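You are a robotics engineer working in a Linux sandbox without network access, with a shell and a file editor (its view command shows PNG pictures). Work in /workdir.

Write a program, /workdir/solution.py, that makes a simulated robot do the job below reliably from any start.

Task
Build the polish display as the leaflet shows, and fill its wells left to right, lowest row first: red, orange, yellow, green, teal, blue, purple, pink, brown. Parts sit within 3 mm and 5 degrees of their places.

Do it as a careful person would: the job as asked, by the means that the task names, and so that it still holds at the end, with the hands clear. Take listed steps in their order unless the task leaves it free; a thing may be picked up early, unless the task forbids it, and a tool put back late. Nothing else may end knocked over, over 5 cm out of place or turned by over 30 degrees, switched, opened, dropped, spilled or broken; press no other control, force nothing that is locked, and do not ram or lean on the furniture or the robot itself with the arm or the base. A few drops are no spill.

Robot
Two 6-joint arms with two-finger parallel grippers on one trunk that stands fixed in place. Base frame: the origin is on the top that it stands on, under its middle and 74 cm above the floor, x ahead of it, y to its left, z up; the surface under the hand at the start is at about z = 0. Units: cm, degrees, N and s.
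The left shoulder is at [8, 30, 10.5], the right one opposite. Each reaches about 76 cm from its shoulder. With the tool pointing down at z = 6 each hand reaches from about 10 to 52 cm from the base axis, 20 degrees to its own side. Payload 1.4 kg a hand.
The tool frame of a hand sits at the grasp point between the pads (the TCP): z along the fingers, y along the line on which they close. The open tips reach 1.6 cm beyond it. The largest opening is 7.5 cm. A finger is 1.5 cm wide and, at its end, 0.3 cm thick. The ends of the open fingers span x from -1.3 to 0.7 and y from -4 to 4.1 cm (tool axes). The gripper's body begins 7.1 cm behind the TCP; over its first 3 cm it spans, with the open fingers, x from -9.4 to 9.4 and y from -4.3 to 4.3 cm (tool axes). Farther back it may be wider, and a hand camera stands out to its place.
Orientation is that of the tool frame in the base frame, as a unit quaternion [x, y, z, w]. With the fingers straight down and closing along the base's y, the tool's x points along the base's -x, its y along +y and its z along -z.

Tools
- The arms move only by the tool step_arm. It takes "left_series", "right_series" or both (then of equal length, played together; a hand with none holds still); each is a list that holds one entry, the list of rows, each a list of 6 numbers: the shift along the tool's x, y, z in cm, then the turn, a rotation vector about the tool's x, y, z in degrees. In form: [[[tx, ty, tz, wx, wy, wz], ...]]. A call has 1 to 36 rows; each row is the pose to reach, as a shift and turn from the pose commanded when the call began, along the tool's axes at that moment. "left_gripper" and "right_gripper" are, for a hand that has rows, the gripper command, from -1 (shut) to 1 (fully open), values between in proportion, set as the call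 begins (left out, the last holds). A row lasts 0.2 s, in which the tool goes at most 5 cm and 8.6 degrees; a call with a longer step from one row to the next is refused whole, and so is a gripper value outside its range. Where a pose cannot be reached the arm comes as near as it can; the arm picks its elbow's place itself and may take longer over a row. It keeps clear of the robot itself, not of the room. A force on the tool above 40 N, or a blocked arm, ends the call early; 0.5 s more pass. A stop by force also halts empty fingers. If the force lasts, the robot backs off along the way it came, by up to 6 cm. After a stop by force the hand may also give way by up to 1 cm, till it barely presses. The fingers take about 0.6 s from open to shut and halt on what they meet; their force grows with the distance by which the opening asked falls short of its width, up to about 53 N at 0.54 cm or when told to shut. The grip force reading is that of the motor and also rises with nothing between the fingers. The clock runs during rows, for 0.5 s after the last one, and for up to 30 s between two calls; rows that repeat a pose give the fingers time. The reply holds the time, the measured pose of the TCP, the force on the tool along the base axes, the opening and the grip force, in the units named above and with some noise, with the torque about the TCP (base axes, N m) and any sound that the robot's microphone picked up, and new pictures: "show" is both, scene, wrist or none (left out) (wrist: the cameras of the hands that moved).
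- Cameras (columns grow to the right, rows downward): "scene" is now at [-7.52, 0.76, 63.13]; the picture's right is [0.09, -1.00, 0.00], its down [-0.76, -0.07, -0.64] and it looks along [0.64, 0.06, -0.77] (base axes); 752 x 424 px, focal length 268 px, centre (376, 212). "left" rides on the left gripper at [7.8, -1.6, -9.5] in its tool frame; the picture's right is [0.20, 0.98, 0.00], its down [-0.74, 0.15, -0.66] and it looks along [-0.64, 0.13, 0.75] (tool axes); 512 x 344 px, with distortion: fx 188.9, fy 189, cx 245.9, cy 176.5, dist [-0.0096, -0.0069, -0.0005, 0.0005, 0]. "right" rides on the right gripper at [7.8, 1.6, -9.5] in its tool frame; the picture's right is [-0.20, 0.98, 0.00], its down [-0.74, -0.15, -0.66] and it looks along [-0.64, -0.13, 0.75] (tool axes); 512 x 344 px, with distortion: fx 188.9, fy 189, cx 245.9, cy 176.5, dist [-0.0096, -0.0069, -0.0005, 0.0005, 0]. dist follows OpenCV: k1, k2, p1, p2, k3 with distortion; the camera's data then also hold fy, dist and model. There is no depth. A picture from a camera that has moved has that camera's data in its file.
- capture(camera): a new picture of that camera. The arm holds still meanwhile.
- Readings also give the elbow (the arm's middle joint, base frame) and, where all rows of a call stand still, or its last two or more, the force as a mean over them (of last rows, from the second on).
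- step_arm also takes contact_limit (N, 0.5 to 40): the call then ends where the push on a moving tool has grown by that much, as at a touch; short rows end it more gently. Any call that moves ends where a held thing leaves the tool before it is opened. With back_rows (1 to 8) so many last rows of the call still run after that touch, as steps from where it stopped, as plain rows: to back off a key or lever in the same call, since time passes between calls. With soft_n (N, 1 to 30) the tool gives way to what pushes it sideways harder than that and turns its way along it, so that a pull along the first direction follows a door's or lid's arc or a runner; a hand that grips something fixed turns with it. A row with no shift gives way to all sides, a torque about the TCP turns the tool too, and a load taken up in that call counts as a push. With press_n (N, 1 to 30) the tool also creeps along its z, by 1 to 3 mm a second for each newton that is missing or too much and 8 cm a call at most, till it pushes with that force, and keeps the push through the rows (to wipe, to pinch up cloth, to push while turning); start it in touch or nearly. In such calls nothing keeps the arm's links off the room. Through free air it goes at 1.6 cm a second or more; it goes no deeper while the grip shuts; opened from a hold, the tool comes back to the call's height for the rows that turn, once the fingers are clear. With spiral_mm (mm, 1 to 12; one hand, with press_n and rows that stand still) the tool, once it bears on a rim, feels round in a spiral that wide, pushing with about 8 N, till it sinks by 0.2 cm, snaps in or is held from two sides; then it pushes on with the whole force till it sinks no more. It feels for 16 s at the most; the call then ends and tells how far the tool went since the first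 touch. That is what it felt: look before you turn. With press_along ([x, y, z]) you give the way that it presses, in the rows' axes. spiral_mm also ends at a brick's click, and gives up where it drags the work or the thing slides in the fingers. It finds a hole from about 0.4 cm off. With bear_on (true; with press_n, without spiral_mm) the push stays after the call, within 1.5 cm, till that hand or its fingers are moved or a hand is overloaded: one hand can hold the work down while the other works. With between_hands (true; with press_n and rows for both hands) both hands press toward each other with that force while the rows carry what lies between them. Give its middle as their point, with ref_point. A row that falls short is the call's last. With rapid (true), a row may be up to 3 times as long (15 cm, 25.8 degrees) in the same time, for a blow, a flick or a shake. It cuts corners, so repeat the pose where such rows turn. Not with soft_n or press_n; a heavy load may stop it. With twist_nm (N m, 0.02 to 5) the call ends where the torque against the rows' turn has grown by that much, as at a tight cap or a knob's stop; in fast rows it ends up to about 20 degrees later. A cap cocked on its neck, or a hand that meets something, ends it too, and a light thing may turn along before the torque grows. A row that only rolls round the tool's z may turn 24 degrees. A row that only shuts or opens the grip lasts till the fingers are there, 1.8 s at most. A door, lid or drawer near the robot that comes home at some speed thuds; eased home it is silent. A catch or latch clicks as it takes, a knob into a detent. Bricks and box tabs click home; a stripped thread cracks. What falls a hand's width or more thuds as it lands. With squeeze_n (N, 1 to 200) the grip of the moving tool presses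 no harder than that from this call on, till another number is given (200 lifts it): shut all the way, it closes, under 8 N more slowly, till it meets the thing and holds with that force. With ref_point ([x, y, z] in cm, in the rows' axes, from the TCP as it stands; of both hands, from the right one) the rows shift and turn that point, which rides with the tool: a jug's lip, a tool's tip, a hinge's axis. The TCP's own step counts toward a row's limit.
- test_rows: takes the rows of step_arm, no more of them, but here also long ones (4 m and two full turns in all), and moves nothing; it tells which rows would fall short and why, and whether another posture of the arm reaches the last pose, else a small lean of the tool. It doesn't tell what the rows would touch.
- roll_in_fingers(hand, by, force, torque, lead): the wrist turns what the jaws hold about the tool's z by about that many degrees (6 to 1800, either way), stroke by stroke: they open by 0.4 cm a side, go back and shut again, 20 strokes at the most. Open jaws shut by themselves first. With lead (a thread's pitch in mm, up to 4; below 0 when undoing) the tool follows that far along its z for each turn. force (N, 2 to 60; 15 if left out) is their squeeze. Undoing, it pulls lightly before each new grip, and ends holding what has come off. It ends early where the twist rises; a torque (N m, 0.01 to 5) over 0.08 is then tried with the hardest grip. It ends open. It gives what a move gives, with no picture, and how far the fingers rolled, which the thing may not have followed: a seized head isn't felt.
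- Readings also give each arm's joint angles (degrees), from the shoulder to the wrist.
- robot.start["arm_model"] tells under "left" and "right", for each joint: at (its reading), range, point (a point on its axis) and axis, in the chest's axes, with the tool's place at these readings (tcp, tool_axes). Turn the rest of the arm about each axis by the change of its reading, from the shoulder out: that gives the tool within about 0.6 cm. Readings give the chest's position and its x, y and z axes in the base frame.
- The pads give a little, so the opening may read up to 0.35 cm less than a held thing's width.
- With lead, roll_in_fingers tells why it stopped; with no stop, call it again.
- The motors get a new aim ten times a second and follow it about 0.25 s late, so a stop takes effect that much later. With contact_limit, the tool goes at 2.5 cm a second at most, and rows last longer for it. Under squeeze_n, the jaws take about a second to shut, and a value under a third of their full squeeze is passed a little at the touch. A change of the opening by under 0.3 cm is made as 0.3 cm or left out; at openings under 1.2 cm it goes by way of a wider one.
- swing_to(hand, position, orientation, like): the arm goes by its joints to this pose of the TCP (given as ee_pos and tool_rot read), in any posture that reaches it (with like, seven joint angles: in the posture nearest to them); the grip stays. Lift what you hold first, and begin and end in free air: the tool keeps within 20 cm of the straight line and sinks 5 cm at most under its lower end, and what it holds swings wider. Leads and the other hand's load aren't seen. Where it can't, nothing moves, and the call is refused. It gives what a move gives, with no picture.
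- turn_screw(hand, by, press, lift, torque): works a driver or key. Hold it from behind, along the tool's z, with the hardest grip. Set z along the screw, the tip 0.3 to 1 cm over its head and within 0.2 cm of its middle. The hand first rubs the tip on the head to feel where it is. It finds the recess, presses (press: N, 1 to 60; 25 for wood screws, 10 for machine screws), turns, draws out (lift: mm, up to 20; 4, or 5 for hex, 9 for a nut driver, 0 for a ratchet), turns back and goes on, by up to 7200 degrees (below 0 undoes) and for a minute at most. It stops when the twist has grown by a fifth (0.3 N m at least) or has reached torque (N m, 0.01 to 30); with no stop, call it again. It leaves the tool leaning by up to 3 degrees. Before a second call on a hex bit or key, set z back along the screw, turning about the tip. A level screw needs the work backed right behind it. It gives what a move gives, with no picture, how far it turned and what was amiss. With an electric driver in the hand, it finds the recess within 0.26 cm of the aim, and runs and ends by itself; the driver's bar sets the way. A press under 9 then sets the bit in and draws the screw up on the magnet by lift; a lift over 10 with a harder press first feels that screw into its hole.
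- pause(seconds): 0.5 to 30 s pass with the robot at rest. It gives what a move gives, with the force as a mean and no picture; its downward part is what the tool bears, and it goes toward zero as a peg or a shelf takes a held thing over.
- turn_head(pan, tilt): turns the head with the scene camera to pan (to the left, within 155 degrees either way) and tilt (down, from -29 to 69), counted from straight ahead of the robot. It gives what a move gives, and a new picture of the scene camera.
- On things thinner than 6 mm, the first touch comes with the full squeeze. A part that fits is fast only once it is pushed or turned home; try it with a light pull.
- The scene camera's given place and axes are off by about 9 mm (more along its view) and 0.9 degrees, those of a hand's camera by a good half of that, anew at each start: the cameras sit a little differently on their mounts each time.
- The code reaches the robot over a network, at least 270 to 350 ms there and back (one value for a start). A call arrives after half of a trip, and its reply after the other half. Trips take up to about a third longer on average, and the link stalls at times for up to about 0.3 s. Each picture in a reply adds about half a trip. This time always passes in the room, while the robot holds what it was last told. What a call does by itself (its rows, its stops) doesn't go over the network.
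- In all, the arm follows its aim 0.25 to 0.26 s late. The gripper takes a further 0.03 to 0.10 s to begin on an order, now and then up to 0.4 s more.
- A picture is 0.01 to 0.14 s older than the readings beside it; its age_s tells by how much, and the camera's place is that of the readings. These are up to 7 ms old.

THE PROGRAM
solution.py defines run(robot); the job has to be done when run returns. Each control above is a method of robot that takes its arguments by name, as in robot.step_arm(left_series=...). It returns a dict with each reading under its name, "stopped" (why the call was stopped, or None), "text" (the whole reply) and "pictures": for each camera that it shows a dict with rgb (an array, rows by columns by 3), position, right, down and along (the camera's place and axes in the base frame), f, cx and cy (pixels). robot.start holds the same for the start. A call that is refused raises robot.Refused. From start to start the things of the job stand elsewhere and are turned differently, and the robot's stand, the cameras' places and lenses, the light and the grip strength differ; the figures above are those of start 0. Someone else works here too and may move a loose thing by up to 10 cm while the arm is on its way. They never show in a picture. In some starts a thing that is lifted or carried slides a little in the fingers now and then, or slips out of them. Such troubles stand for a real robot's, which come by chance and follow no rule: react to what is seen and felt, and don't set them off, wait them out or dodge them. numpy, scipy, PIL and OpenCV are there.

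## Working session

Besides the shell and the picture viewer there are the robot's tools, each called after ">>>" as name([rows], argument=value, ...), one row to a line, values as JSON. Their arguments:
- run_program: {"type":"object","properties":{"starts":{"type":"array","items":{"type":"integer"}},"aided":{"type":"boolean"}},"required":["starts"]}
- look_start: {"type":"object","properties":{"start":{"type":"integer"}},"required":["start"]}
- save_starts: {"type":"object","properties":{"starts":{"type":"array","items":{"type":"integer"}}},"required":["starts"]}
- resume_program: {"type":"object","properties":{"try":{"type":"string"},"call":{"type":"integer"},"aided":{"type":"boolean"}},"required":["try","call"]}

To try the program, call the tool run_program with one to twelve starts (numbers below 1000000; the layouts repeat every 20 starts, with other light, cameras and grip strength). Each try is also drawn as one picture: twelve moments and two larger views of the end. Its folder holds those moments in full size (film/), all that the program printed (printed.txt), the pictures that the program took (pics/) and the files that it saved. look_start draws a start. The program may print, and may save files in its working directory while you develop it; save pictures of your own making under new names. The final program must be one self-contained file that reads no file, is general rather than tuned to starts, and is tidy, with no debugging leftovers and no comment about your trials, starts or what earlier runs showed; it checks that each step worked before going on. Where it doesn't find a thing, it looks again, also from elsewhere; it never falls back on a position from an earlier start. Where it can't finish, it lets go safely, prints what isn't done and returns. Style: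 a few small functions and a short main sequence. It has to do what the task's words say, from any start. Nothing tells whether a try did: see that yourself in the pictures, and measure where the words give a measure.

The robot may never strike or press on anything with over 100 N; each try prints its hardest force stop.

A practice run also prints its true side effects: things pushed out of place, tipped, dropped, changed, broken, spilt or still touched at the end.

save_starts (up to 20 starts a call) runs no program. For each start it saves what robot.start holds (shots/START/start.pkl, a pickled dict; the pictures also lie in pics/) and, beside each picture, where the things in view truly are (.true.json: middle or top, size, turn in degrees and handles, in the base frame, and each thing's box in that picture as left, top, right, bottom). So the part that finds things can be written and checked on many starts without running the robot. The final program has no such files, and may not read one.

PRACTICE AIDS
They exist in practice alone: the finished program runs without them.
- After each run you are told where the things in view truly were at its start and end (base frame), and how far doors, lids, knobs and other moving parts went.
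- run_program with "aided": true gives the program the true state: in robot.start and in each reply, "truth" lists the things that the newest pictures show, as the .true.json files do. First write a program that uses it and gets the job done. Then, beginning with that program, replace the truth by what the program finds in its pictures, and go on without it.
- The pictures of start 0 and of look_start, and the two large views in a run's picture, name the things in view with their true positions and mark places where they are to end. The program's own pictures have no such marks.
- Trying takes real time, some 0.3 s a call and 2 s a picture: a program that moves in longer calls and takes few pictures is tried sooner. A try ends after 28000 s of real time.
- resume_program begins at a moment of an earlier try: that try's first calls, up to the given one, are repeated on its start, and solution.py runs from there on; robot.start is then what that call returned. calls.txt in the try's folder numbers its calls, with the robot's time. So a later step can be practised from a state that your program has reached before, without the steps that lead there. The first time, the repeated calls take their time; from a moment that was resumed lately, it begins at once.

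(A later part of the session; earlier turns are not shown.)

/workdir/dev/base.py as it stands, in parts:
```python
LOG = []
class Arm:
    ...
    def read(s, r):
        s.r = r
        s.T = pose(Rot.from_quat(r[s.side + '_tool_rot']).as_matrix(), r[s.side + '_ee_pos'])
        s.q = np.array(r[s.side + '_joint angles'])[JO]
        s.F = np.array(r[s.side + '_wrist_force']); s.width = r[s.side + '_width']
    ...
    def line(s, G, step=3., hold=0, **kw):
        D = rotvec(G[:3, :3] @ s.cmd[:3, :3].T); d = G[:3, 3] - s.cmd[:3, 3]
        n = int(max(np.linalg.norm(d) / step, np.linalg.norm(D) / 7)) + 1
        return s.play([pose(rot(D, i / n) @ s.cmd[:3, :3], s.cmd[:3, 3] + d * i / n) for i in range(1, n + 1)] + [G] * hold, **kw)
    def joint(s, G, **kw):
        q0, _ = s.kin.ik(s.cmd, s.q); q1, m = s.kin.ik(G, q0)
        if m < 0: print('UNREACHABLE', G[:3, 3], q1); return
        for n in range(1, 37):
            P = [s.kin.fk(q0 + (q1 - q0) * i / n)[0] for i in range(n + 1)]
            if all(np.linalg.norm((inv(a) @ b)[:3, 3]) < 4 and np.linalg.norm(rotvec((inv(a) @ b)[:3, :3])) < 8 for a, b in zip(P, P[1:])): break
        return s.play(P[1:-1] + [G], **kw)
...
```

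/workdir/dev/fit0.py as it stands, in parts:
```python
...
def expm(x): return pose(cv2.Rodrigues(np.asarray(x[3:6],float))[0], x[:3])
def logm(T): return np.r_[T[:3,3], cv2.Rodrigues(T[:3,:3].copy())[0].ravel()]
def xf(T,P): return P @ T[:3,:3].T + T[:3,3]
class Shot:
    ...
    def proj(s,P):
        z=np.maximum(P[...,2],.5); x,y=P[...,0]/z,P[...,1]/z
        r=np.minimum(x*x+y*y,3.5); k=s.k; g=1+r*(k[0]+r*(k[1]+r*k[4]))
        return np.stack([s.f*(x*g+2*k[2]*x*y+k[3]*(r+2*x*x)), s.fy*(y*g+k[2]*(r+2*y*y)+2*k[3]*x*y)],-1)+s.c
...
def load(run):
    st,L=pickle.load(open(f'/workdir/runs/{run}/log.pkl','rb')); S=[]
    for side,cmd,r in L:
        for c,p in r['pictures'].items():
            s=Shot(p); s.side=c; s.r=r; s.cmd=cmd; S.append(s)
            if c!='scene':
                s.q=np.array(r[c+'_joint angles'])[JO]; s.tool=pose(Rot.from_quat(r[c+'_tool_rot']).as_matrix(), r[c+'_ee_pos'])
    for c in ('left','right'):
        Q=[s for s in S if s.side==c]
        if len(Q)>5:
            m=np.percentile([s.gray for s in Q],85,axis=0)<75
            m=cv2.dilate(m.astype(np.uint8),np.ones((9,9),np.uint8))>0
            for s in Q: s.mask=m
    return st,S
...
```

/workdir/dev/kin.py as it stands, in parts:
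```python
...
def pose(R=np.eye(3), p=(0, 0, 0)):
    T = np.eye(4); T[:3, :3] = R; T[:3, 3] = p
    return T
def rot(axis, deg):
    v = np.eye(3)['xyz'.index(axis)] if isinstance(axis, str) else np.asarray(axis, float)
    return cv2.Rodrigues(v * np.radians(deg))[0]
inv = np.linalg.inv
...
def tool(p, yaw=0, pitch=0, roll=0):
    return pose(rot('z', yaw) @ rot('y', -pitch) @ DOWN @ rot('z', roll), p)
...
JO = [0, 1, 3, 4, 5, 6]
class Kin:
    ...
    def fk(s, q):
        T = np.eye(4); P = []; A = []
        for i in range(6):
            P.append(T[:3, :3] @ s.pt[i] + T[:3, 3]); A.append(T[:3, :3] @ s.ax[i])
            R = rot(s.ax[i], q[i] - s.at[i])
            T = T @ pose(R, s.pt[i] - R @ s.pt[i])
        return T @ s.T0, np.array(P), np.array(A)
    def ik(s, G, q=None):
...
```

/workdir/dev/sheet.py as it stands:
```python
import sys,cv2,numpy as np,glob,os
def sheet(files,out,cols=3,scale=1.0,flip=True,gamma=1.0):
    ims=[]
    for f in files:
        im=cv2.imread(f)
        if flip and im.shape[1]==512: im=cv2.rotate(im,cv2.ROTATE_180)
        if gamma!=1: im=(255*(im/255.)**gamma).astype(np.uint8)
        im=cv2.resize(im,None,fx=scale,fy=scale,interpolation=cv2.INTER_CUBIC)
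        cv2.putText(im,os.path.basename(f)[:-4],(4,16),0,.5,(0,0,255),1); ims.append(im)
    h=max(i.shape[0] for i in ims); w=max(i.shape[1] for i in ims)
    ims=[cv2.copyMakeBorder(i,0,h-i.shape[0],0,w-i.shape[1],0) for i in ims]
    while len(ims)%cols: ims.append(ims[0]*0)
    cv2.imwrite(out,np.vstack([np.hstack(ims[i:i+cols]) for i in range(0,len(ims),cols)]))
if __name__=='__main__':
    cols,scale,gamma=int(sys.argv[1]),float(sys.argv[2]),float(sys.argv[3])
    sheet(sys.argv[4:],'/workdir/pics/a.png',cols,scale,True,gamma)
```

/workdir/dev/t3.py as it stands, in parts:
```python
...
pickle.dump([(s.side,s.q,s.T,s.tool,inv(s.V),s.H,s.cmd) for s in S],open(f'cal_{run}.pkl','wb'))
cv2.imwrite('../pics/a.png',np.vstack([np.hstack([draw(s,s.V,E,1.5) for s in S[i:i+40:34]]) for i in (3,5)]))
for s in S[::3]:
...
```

View /workdir/pics/a.png

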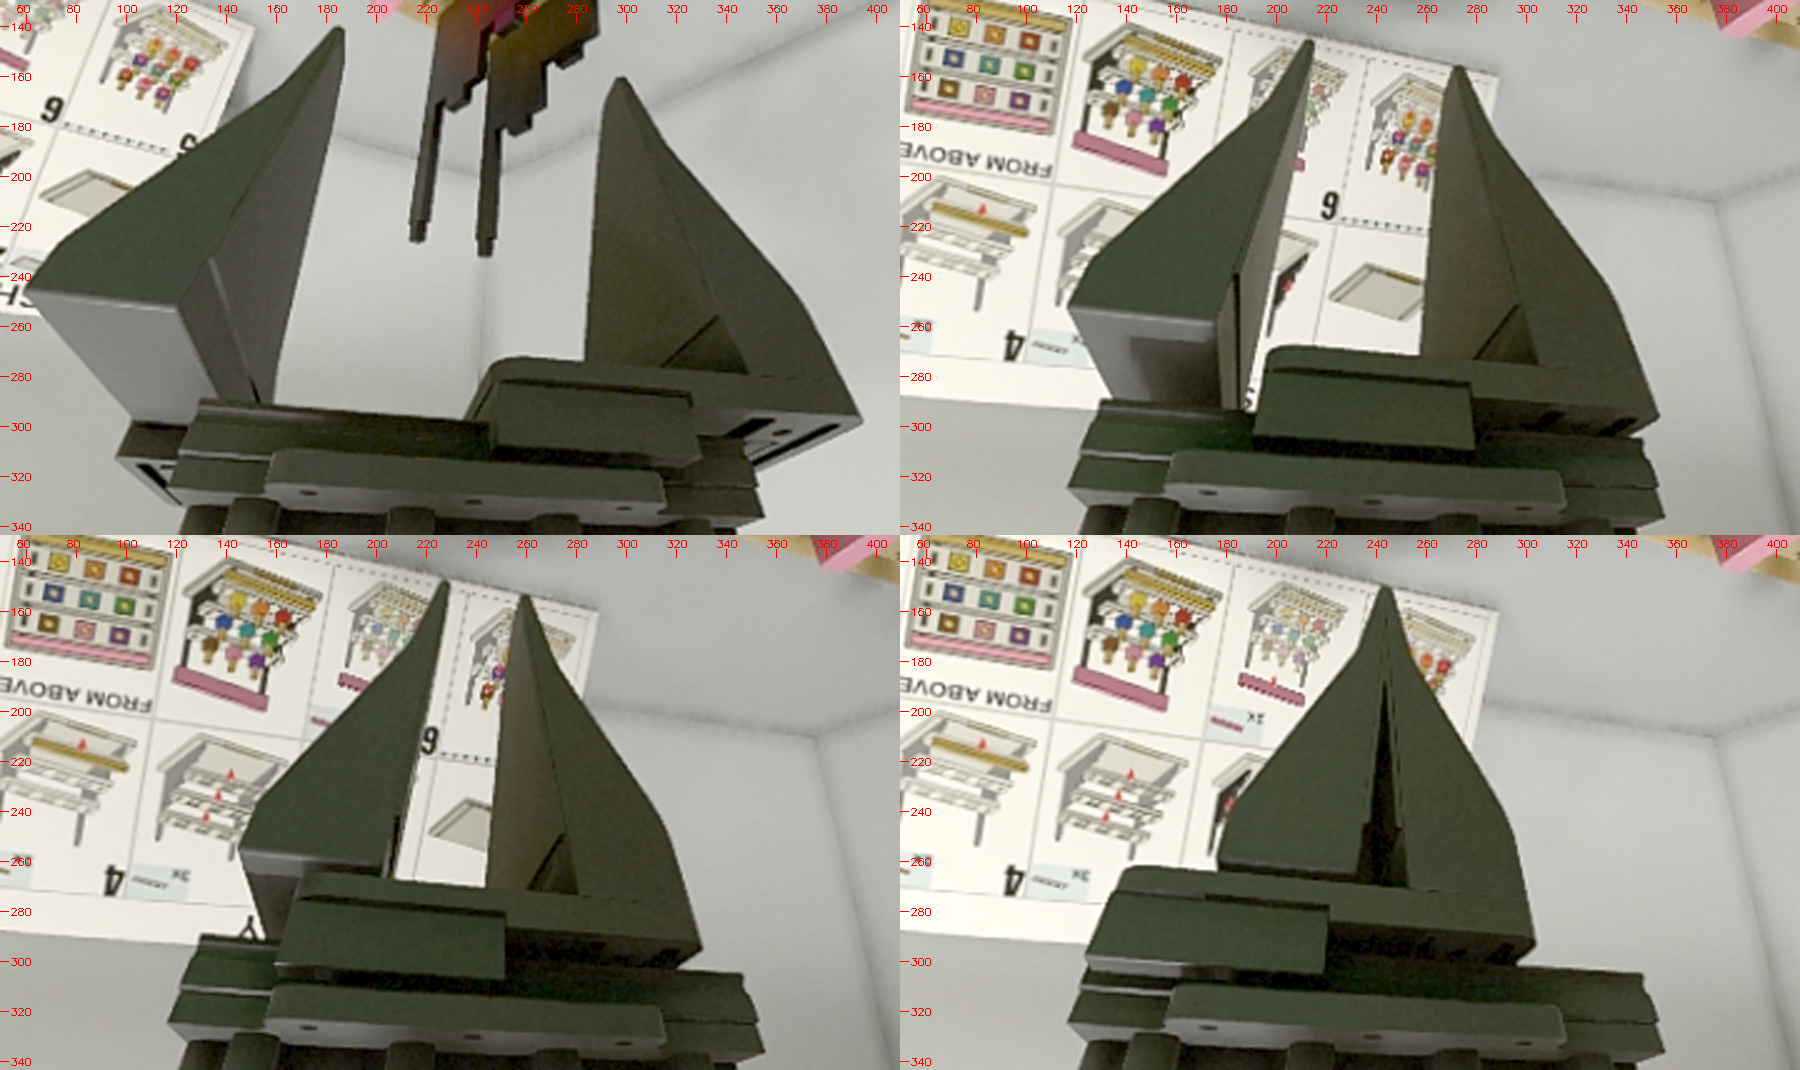

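View /workdir/pics/b.png

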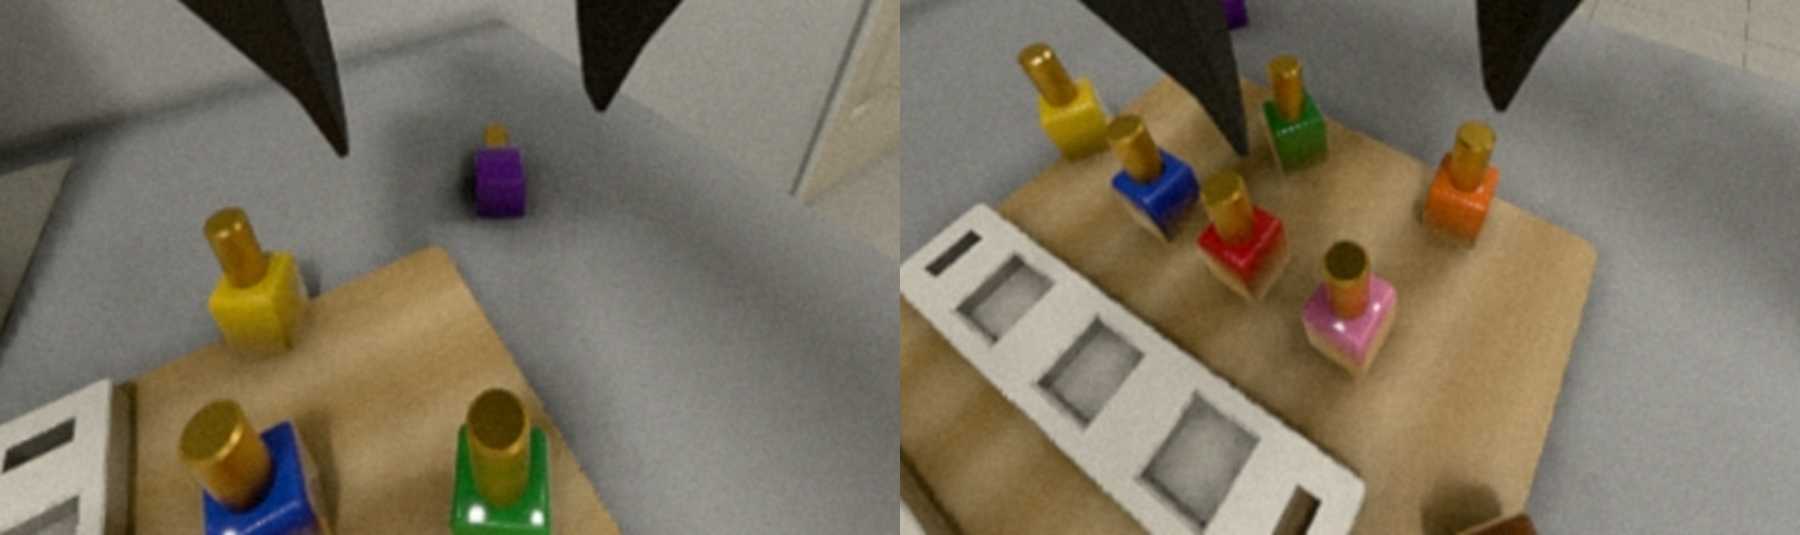

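```bash
cd /workdir/dev && cat > t5.py <<'E'
from fit0 import *
st,S=load('005_start0'); s=[s for s in S if s.side=='left'][0]; M=inv(s.tool)@s.T
print(M)
W=[7.5,3.8,1.9,0]
V={'A tip':(-1,[(185,141),(213,146),(228,148),(242.5,150)]),'A outbase':(-1,[(60.5,244),(117.5,253),(146,256),(177,259)]),'A inbase':(-1,[(120.5,253),(175,258),(202,261),(232,264)]),
'A knee1':(-1,[(162,165),(199,170),(215,174),(232,177)]),'A knee2':(-1,[(72,227),(127,233),(152,238),(183,240)]),'B tip':(1,[(298,161),(273,157),(259,154),(244,151)]),
'B fartip':(1,[(291.5,172),(266.5,168),(254,166)]),'B outbase':(1,[(394,298),(353,296),(330,294),(303,293)]),'B knee2':(1,[(369,248),(335,246),(316,245),(294,243)]),'B bar end':(1,[(247,273),(197,269),(170,265),(138,262)])}
for k,(sg,U) in V.items():
    r=least_squares(lambda p:np.concatenate([s.proj(xf(inv(M),p+[0,sg*w/2,0]))-u for w,u in zip(W,U)]),[0,0,-2.]); print(k,r.x,np.abs(r.fun).max().round(1))
E
python3 t5.py
cat > e4.py <<'E'
def run(robot):
    L, R = Arm(robot, 'left'), Arm(robot, 'right')
    rng = np.random.default_rng(0)
    def cap(c): LOG.append((c, None, robot.capture(camera=c)))
    def aim(a, target, cam, spread, zmin=6, ok=lambda G: True):
        M = inv(Arm(robot, a.side).T) @ pose(np.c_[tuple(robot.start['pictures'][a.side][k] for k in ('right', 'down', 'along'))], robot.start['pictures'][a.side]['position'])
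        best = None
        for i in range(1500):
            c = np.array(cam) + rng.normal(size=3) * spread; d = target - c; yaw = np.degrees(np.arctan2(d[1], d[0])) + rng.uniform(-35, 35)
            G = tool((0, 0, 0), yaw, rng.uniform(10, 85)); G[:3, :3] = rot(np.r_[d[:2], 0] / np.linalg.norm(d[:2]), rng.uniform(-40, 40)) @ G[:3, :3]
            G[:3, 3] = c - G[:3, :3] @ M[:3, 3]
            v = (inv(G @ M) @ np.r_[target, 1])[:3]; v = v[:2] / v[2]
            cost = np.linalg.norm(v - [0, -.5]) + .02 * np.linalg.norm(c - cam)
            if G[2, 3] > zmin and (best is None or cost < best[0]) and ok(G) and a.kin.ik(G, a.q)[1] > 2: best = cost, G
        print(best[0], best[1][:3, 3]); a.joint(best[1]); a.line(a.cmd, hold=1, show='wrist')
    L.joint(tool((36, 24, 18), 0, 20))
    for cam in ((30, 20, 16), (33, 22, 20), (24, 22, 16), (28, 18, 24)):
        aim(L, np.array([30., 42, 8]), cam, 1.5, 12, lambda G: G[1, 3] < 35)
    L.joint(tool((34, 16, 16), 0, 20))
    R.joint(tool((30, -20, 20), 30, 30))
    L.joint(tool((32, 14, 8), 0, 0))
    aim(R, np.array([34., 14, 15]), (32, -16, 24), 2, 14)
    for yaw, pitch, z in ((0, 0, 8), (0, 30, 10), (-45, 0, 8), (-90, 0, 8), (-135, 0, 8), (45, 0, 8), (80, 0, 8), (0, -15, 5), (-90, 40, 10)):
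        L.joint(tool((32, 10, z), yaw, pitch)); L.line(L.cmd, hold=1, show='wrist'); cap('right')
    pickle.dump((robot.start, LOG), open('log.pkl', 'wb'))
E
cat kin.py base.py e4.py > ../solution.py
```

```text
Traceback (most recent call last):
  File "/workdir/dev/t5.py", line 2, in <module>
    st,S=load('005_start0'); s=[s for s in S if s.side=='left'][0]; M=inv(s.tool)@s.T
         ~~~~^^^^^^^^^^^^^^
  File "/workdir/dev/fit0.py", line 83, in load
    s.q=np.array(r[c+'_joint angles'])[JO]; s.tool=pose(Rot.from_quat(r[c+'_tool_rot']).as_matrix(), r[c+'_ee_pos'])
                 ~^^^^^^^^^^^^^^^^^^^
KeyError: 'right_joint angles'
```

>>> run_program(starts=[0])

```text
start 0: the program ran to its end; ended at 60 s after 39 calls; force stops 0; side effects: none; picture: runs/006_start0/film.png
truly, at the start (base frame, cm): marble display foot middle [34.3, 9.0, 0.9], turned -90.0 degrees; stepped side panel middle [30.6, 47.5, 11.0], turned -94.0 degrees; stepped side panel middle [30.3, 42.1, 11.0], turned -94.0 degrees; white display shelf middle [29.3, 27.0, 1.6], turned -4.0 degrees; square red gel bottle middle [37.3, -24.2, 4.0], turned -90.0 degrees; square orange gel bottle middle [30.6, -31.0, 4.0], turned -173.0 degrees; square yellow gel bottle middle [49.8, -25.0, 4.0], turned 151.0 degrees; white display shelf middle [37.3, -10.0, 1.6], turned 0.0 degrees; square green gel bottle middle [39.4, -30.3, 4.0], turned -123.0 degrees; square teal gel bottle middle [16.5, -13.1, 3.2], turned -173.0 degrees; square blue gel bottle middle [42.5, -24.2, 4.0], turned -90.0 degrees; white display shelf middle [39.1, -17.8, 1.6], turned 2.0 degrees; square purple gel bottle middle [53.3, -38.4, 1.3], turned -118.0 degrees; square pink gel bottle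 middle [32.1, -24.2, 4.0], turned -90.0 degrees; square brown gel bottle middle [24.7, -20.2, 4.0], turned 47.0 degrees; gold front rail middle [29.7, 32.5, 1.7], turned -4.0 degrees
truly, at the end (base frame, cm): marble display foot middle [34.3, 9.0, 0.9], turned -90.0 degrees; stepped side panel middle [30.6, 47.5, 11.0], turned -94.0 degrees; stepped side panel middle [30.3, 42.1, 11.0], turned -94.0 degrees; white display shelf middle [29.3, 27.0, 1.6], turned -4.0 degrees; square red gel bottle middle [37.3, -24.2, 4.0], turned -90.0 degrees; square orange gel bottle middle [30.6, -31.0, 4.0], turned -173.0 degrees; square yellow gel bottle middle [49.8, -25.0, 4.0], turned 151.0 degrees; white display shelf middle [37.3, -10.0, 1.6], turned 0.0 degrees; square green gel bottle middle [39.4, -30.3, 4.0], turned -123.0 degrees; square teal gel bottle middle [16.5, -13.1, 3.2], turned -173.0 degrees; square blue gel bottle middle [42.5, -24.2, 4.0], turned -90.0 degrees; white display shelf middle [39.1, -17.8, 1.6], turned 2.0 degrees; square purple gel bottle middle [53.3, -38.4, 1.3], turned -118.0 degrees; square pink gel bottle middle [32.1, -24.2, 4.0], turned -90.0 degrees; square brown gel bottle middle [24.7, -20.2, 4.0], turned 47.0 degrees; gold front rail middle [29.7, 32.5, 1.7], turned -4.0 degrees
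0.15536223866640778 [28.3  34.11 15.99]
0.15612888615399423 [31.14 34.52 17.71]
0.022552069393503398 [27.01 34.07 17.16]
0.2843259572900827 [28.32 30.54 21.11]
0.08068265112632204 [33.86 -4.09 25.61]
UNREACHABLE [32. 10.  8.] [  30.12   14.81   98.12   67.08   90.   -284.88]
UNREACHABLE [32. 10.  8.] [  30.35    9.15  105.02   65.83   90.   -249.65]
```

```bash
cd /workdir; python3 dev/sheet.py 3 1 0.8 $(ls runs/006_start0/pics/*left.png | grep -v 000_ | head -4) $(ls runs/006_start0/pics/*right.png | tail -9 | sed -n '1p;4p')
```

```text
(no output)
```

View /workdir/pics/a.png

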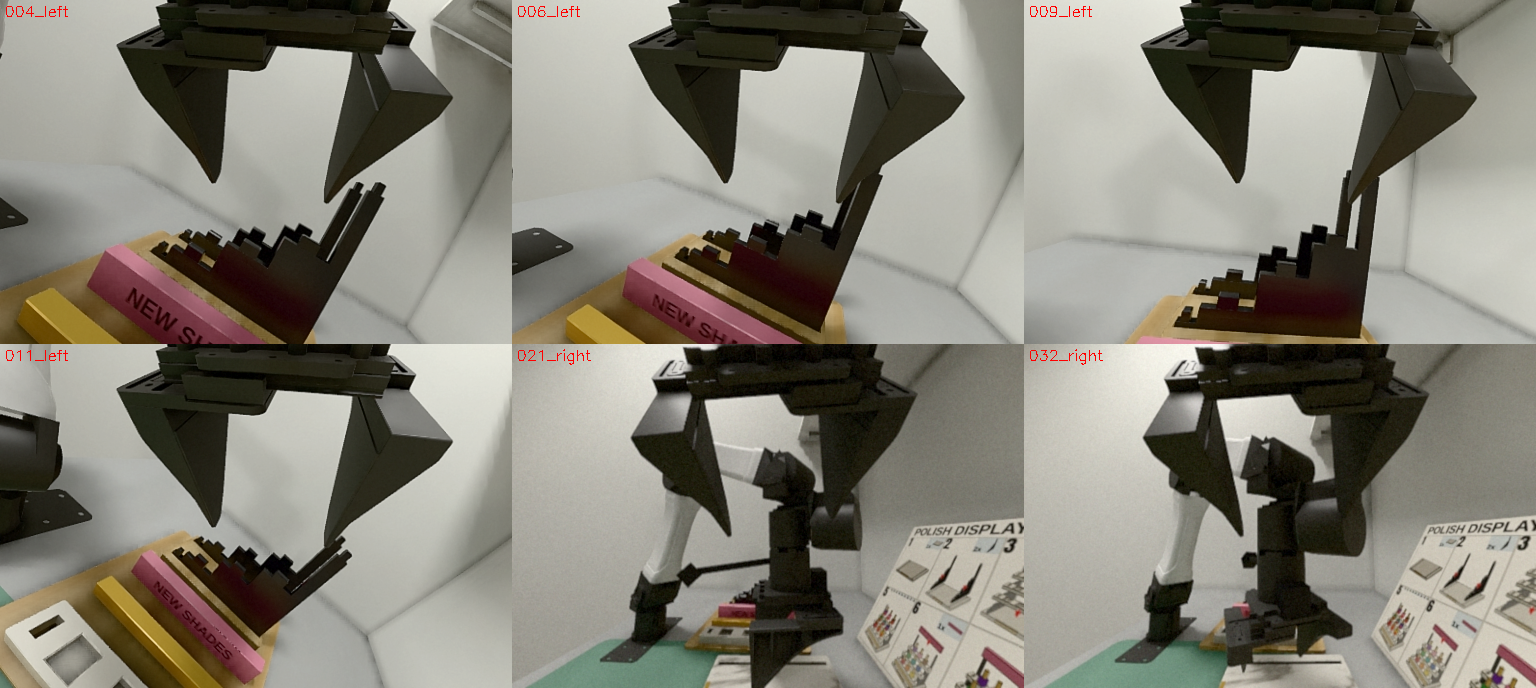

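```bash
cd /workdir/dev && python3 - <<'E'
s=open('fit0.py').read()
s=s.replace("    for side,cmd,r in L:\n","    last=dict(st)\n    for side,cmd,r in L:\n        last={**last,**r}; r=last\n")
open('fit0.py','w').write(s)
E
python3 t5.py
cat > t6.py <<'E'
from fit0 import *
st,L=pickle.load(open(f'../runs/004_start0/log.pkl','rb')); D=pickle.load(open(f'cal_004_start0.pkl','rb'))
def cols(K,q,Cc):
    T,P,Ax=K.fk(q); Rc=Cc[:3,:3]
    J=np.vstack([Rc.T@np.cross(Ax,Cc[:3,3]-P).T, Rc.T@Ax.T])*np.pi/180
    return np.hstack([J*1.5,np.diag([.4]*3+[.01]*3),np.vstack([np.c_[Rc.T*.1,Rc.T@np.cross(np.eye(3),Cc[:3,3]-P[0]).T*.005],np.c_[np.zeros((3,3)),Rc.T*.005]])])
X={};KK={}
for side in ('left','right'):
    K=KK[side]=Kin(st,side); Q=[d for d in D if d[0]==side]; W=np.diag(1/np.array([.07]*3+[.003]*3))
    X[side]=np.linalg.lstsq(np.vstack([W@cols(K,d[1],d[2]) for d in Q]+[np.eye(18)]),np.r_[np.concatenate([W@logm(inv(d[2])@d[4]) for d in Q]),np.zeros(18)],rcond=None)[0]
def truecam(s): return s.T@expm(cols(KK[s.side],s.q,s.T)@X[s.side])
def truetool(r,side):
    T=pose(Rot.from_quat(r[side+'_tool_rot']).as_matrix(), r[side+'_ee_pos']); x=X[side].copy(); x[6:12]=0
    return T@expm(cols(KK[side],np.array(r[side+'_joint angles'])[JO],T)@x)
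def rectify(s,T,xr,yr,k,axes=(0,2),off=0,gam=.6):
    a,b=np.meshgrid(np.arange(*xr,1/k*np.sign(xr[1]-xr[0])),np.arange(*yr,1/k*np.sign(yr[1]-yr[0]))); P=np.full(a.shape+(3,),float(off)); P[...,axes[0]]=a; P[...,axes[1]]=b
    u=s.proj(xf(T,P)).astype(np.float32); im=cv2.remap((255*(s.rgb[...,::-1]/255.)**gam).astype(np.uint8),u[...,0],u[...,1],cv2.INTER_CUBIC)
    for x in range(int(min(xr)),int(max(xr))+1):
        for y in range(int(min(yr)),int(max(yr))+1): cv2.circle(im,(int(abs(x-xr[0])*k),int(abs(y-yr[0])*k)),2 if x%5==0 and y%5==0 else 1,(0,255,255) if x%5==0 or y%5==0 else (0,0,255),-1)
    for x in range(-30,30,5): cv2.putText(im,str(x),(int((x-xr[0])*np.sign(xr[1]-xr[0])*k),12),0,.4,(255,0,0)); cv2.putText(im,str(x),(0,int((x-yr[0])*np.sign(yr[1]-yr[0])*k)),0,.4,(255,0,0))
    return im
if __name__=='__main__':
    st,S=load('006_start0'); TP=pose(rot('z',-4),[30.3,42.1,.92])
    Ls=[s for s in S if s.side=='left']; Rs=[s for s in S if s.side=='right']
    top=np.hstack([rectify(s,inv(truecam(s))@TP,(-11,11),(22,-1),36,off=-.4) for s in (Ls[0],Ls[2])])
    bot=np.hstack([rectify(Rs[i],inv(truecam(Rs[i]))@truetool(Rs[i].r,'left'),(12,-12),(-26,3),22,axes=ax,off=o) for i,ax,o in ((1,(0,2),0),(1,(0,2),-4),(4,(1,2),0))])
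    cv2.imwrite('../pics/a.png',np.vstack([top,bot[:,:top.shape[1]]]))
E
python3 t6.py
```

```text
[[ 0.2  -0.74 -0.64  7.8 ]
 [ 0.98  0.15  0.13 -1.57]
 [-0.   -0.66  0.75 -9.56]
 [ 0.    0.    0.    1.  ]]
A tip [ 0.92 -0.41  1.1 ] 0.6
A outbase [ 0.97 -2.67 -6.47] 1.9
A inbase [ 1.02 -0.75 -6.5 ] 1.8
A knee1 [ 0.94 -0.92 -1.65] 1.2
A knee2 [ 1.13 -2.63 -5.85] 2.5
B tip [ 1.04 -0.27  0.85] 0.6
B fartip [-0.11 -0.32  1.  ] 0.3
B outbase [ 0.89  1.96 -7.23] 1.2
B knee2 [ 0.68  2.14 -5.12] 1.9
B bar end [ 0.84 -3.81 -6.69] 1.7
```

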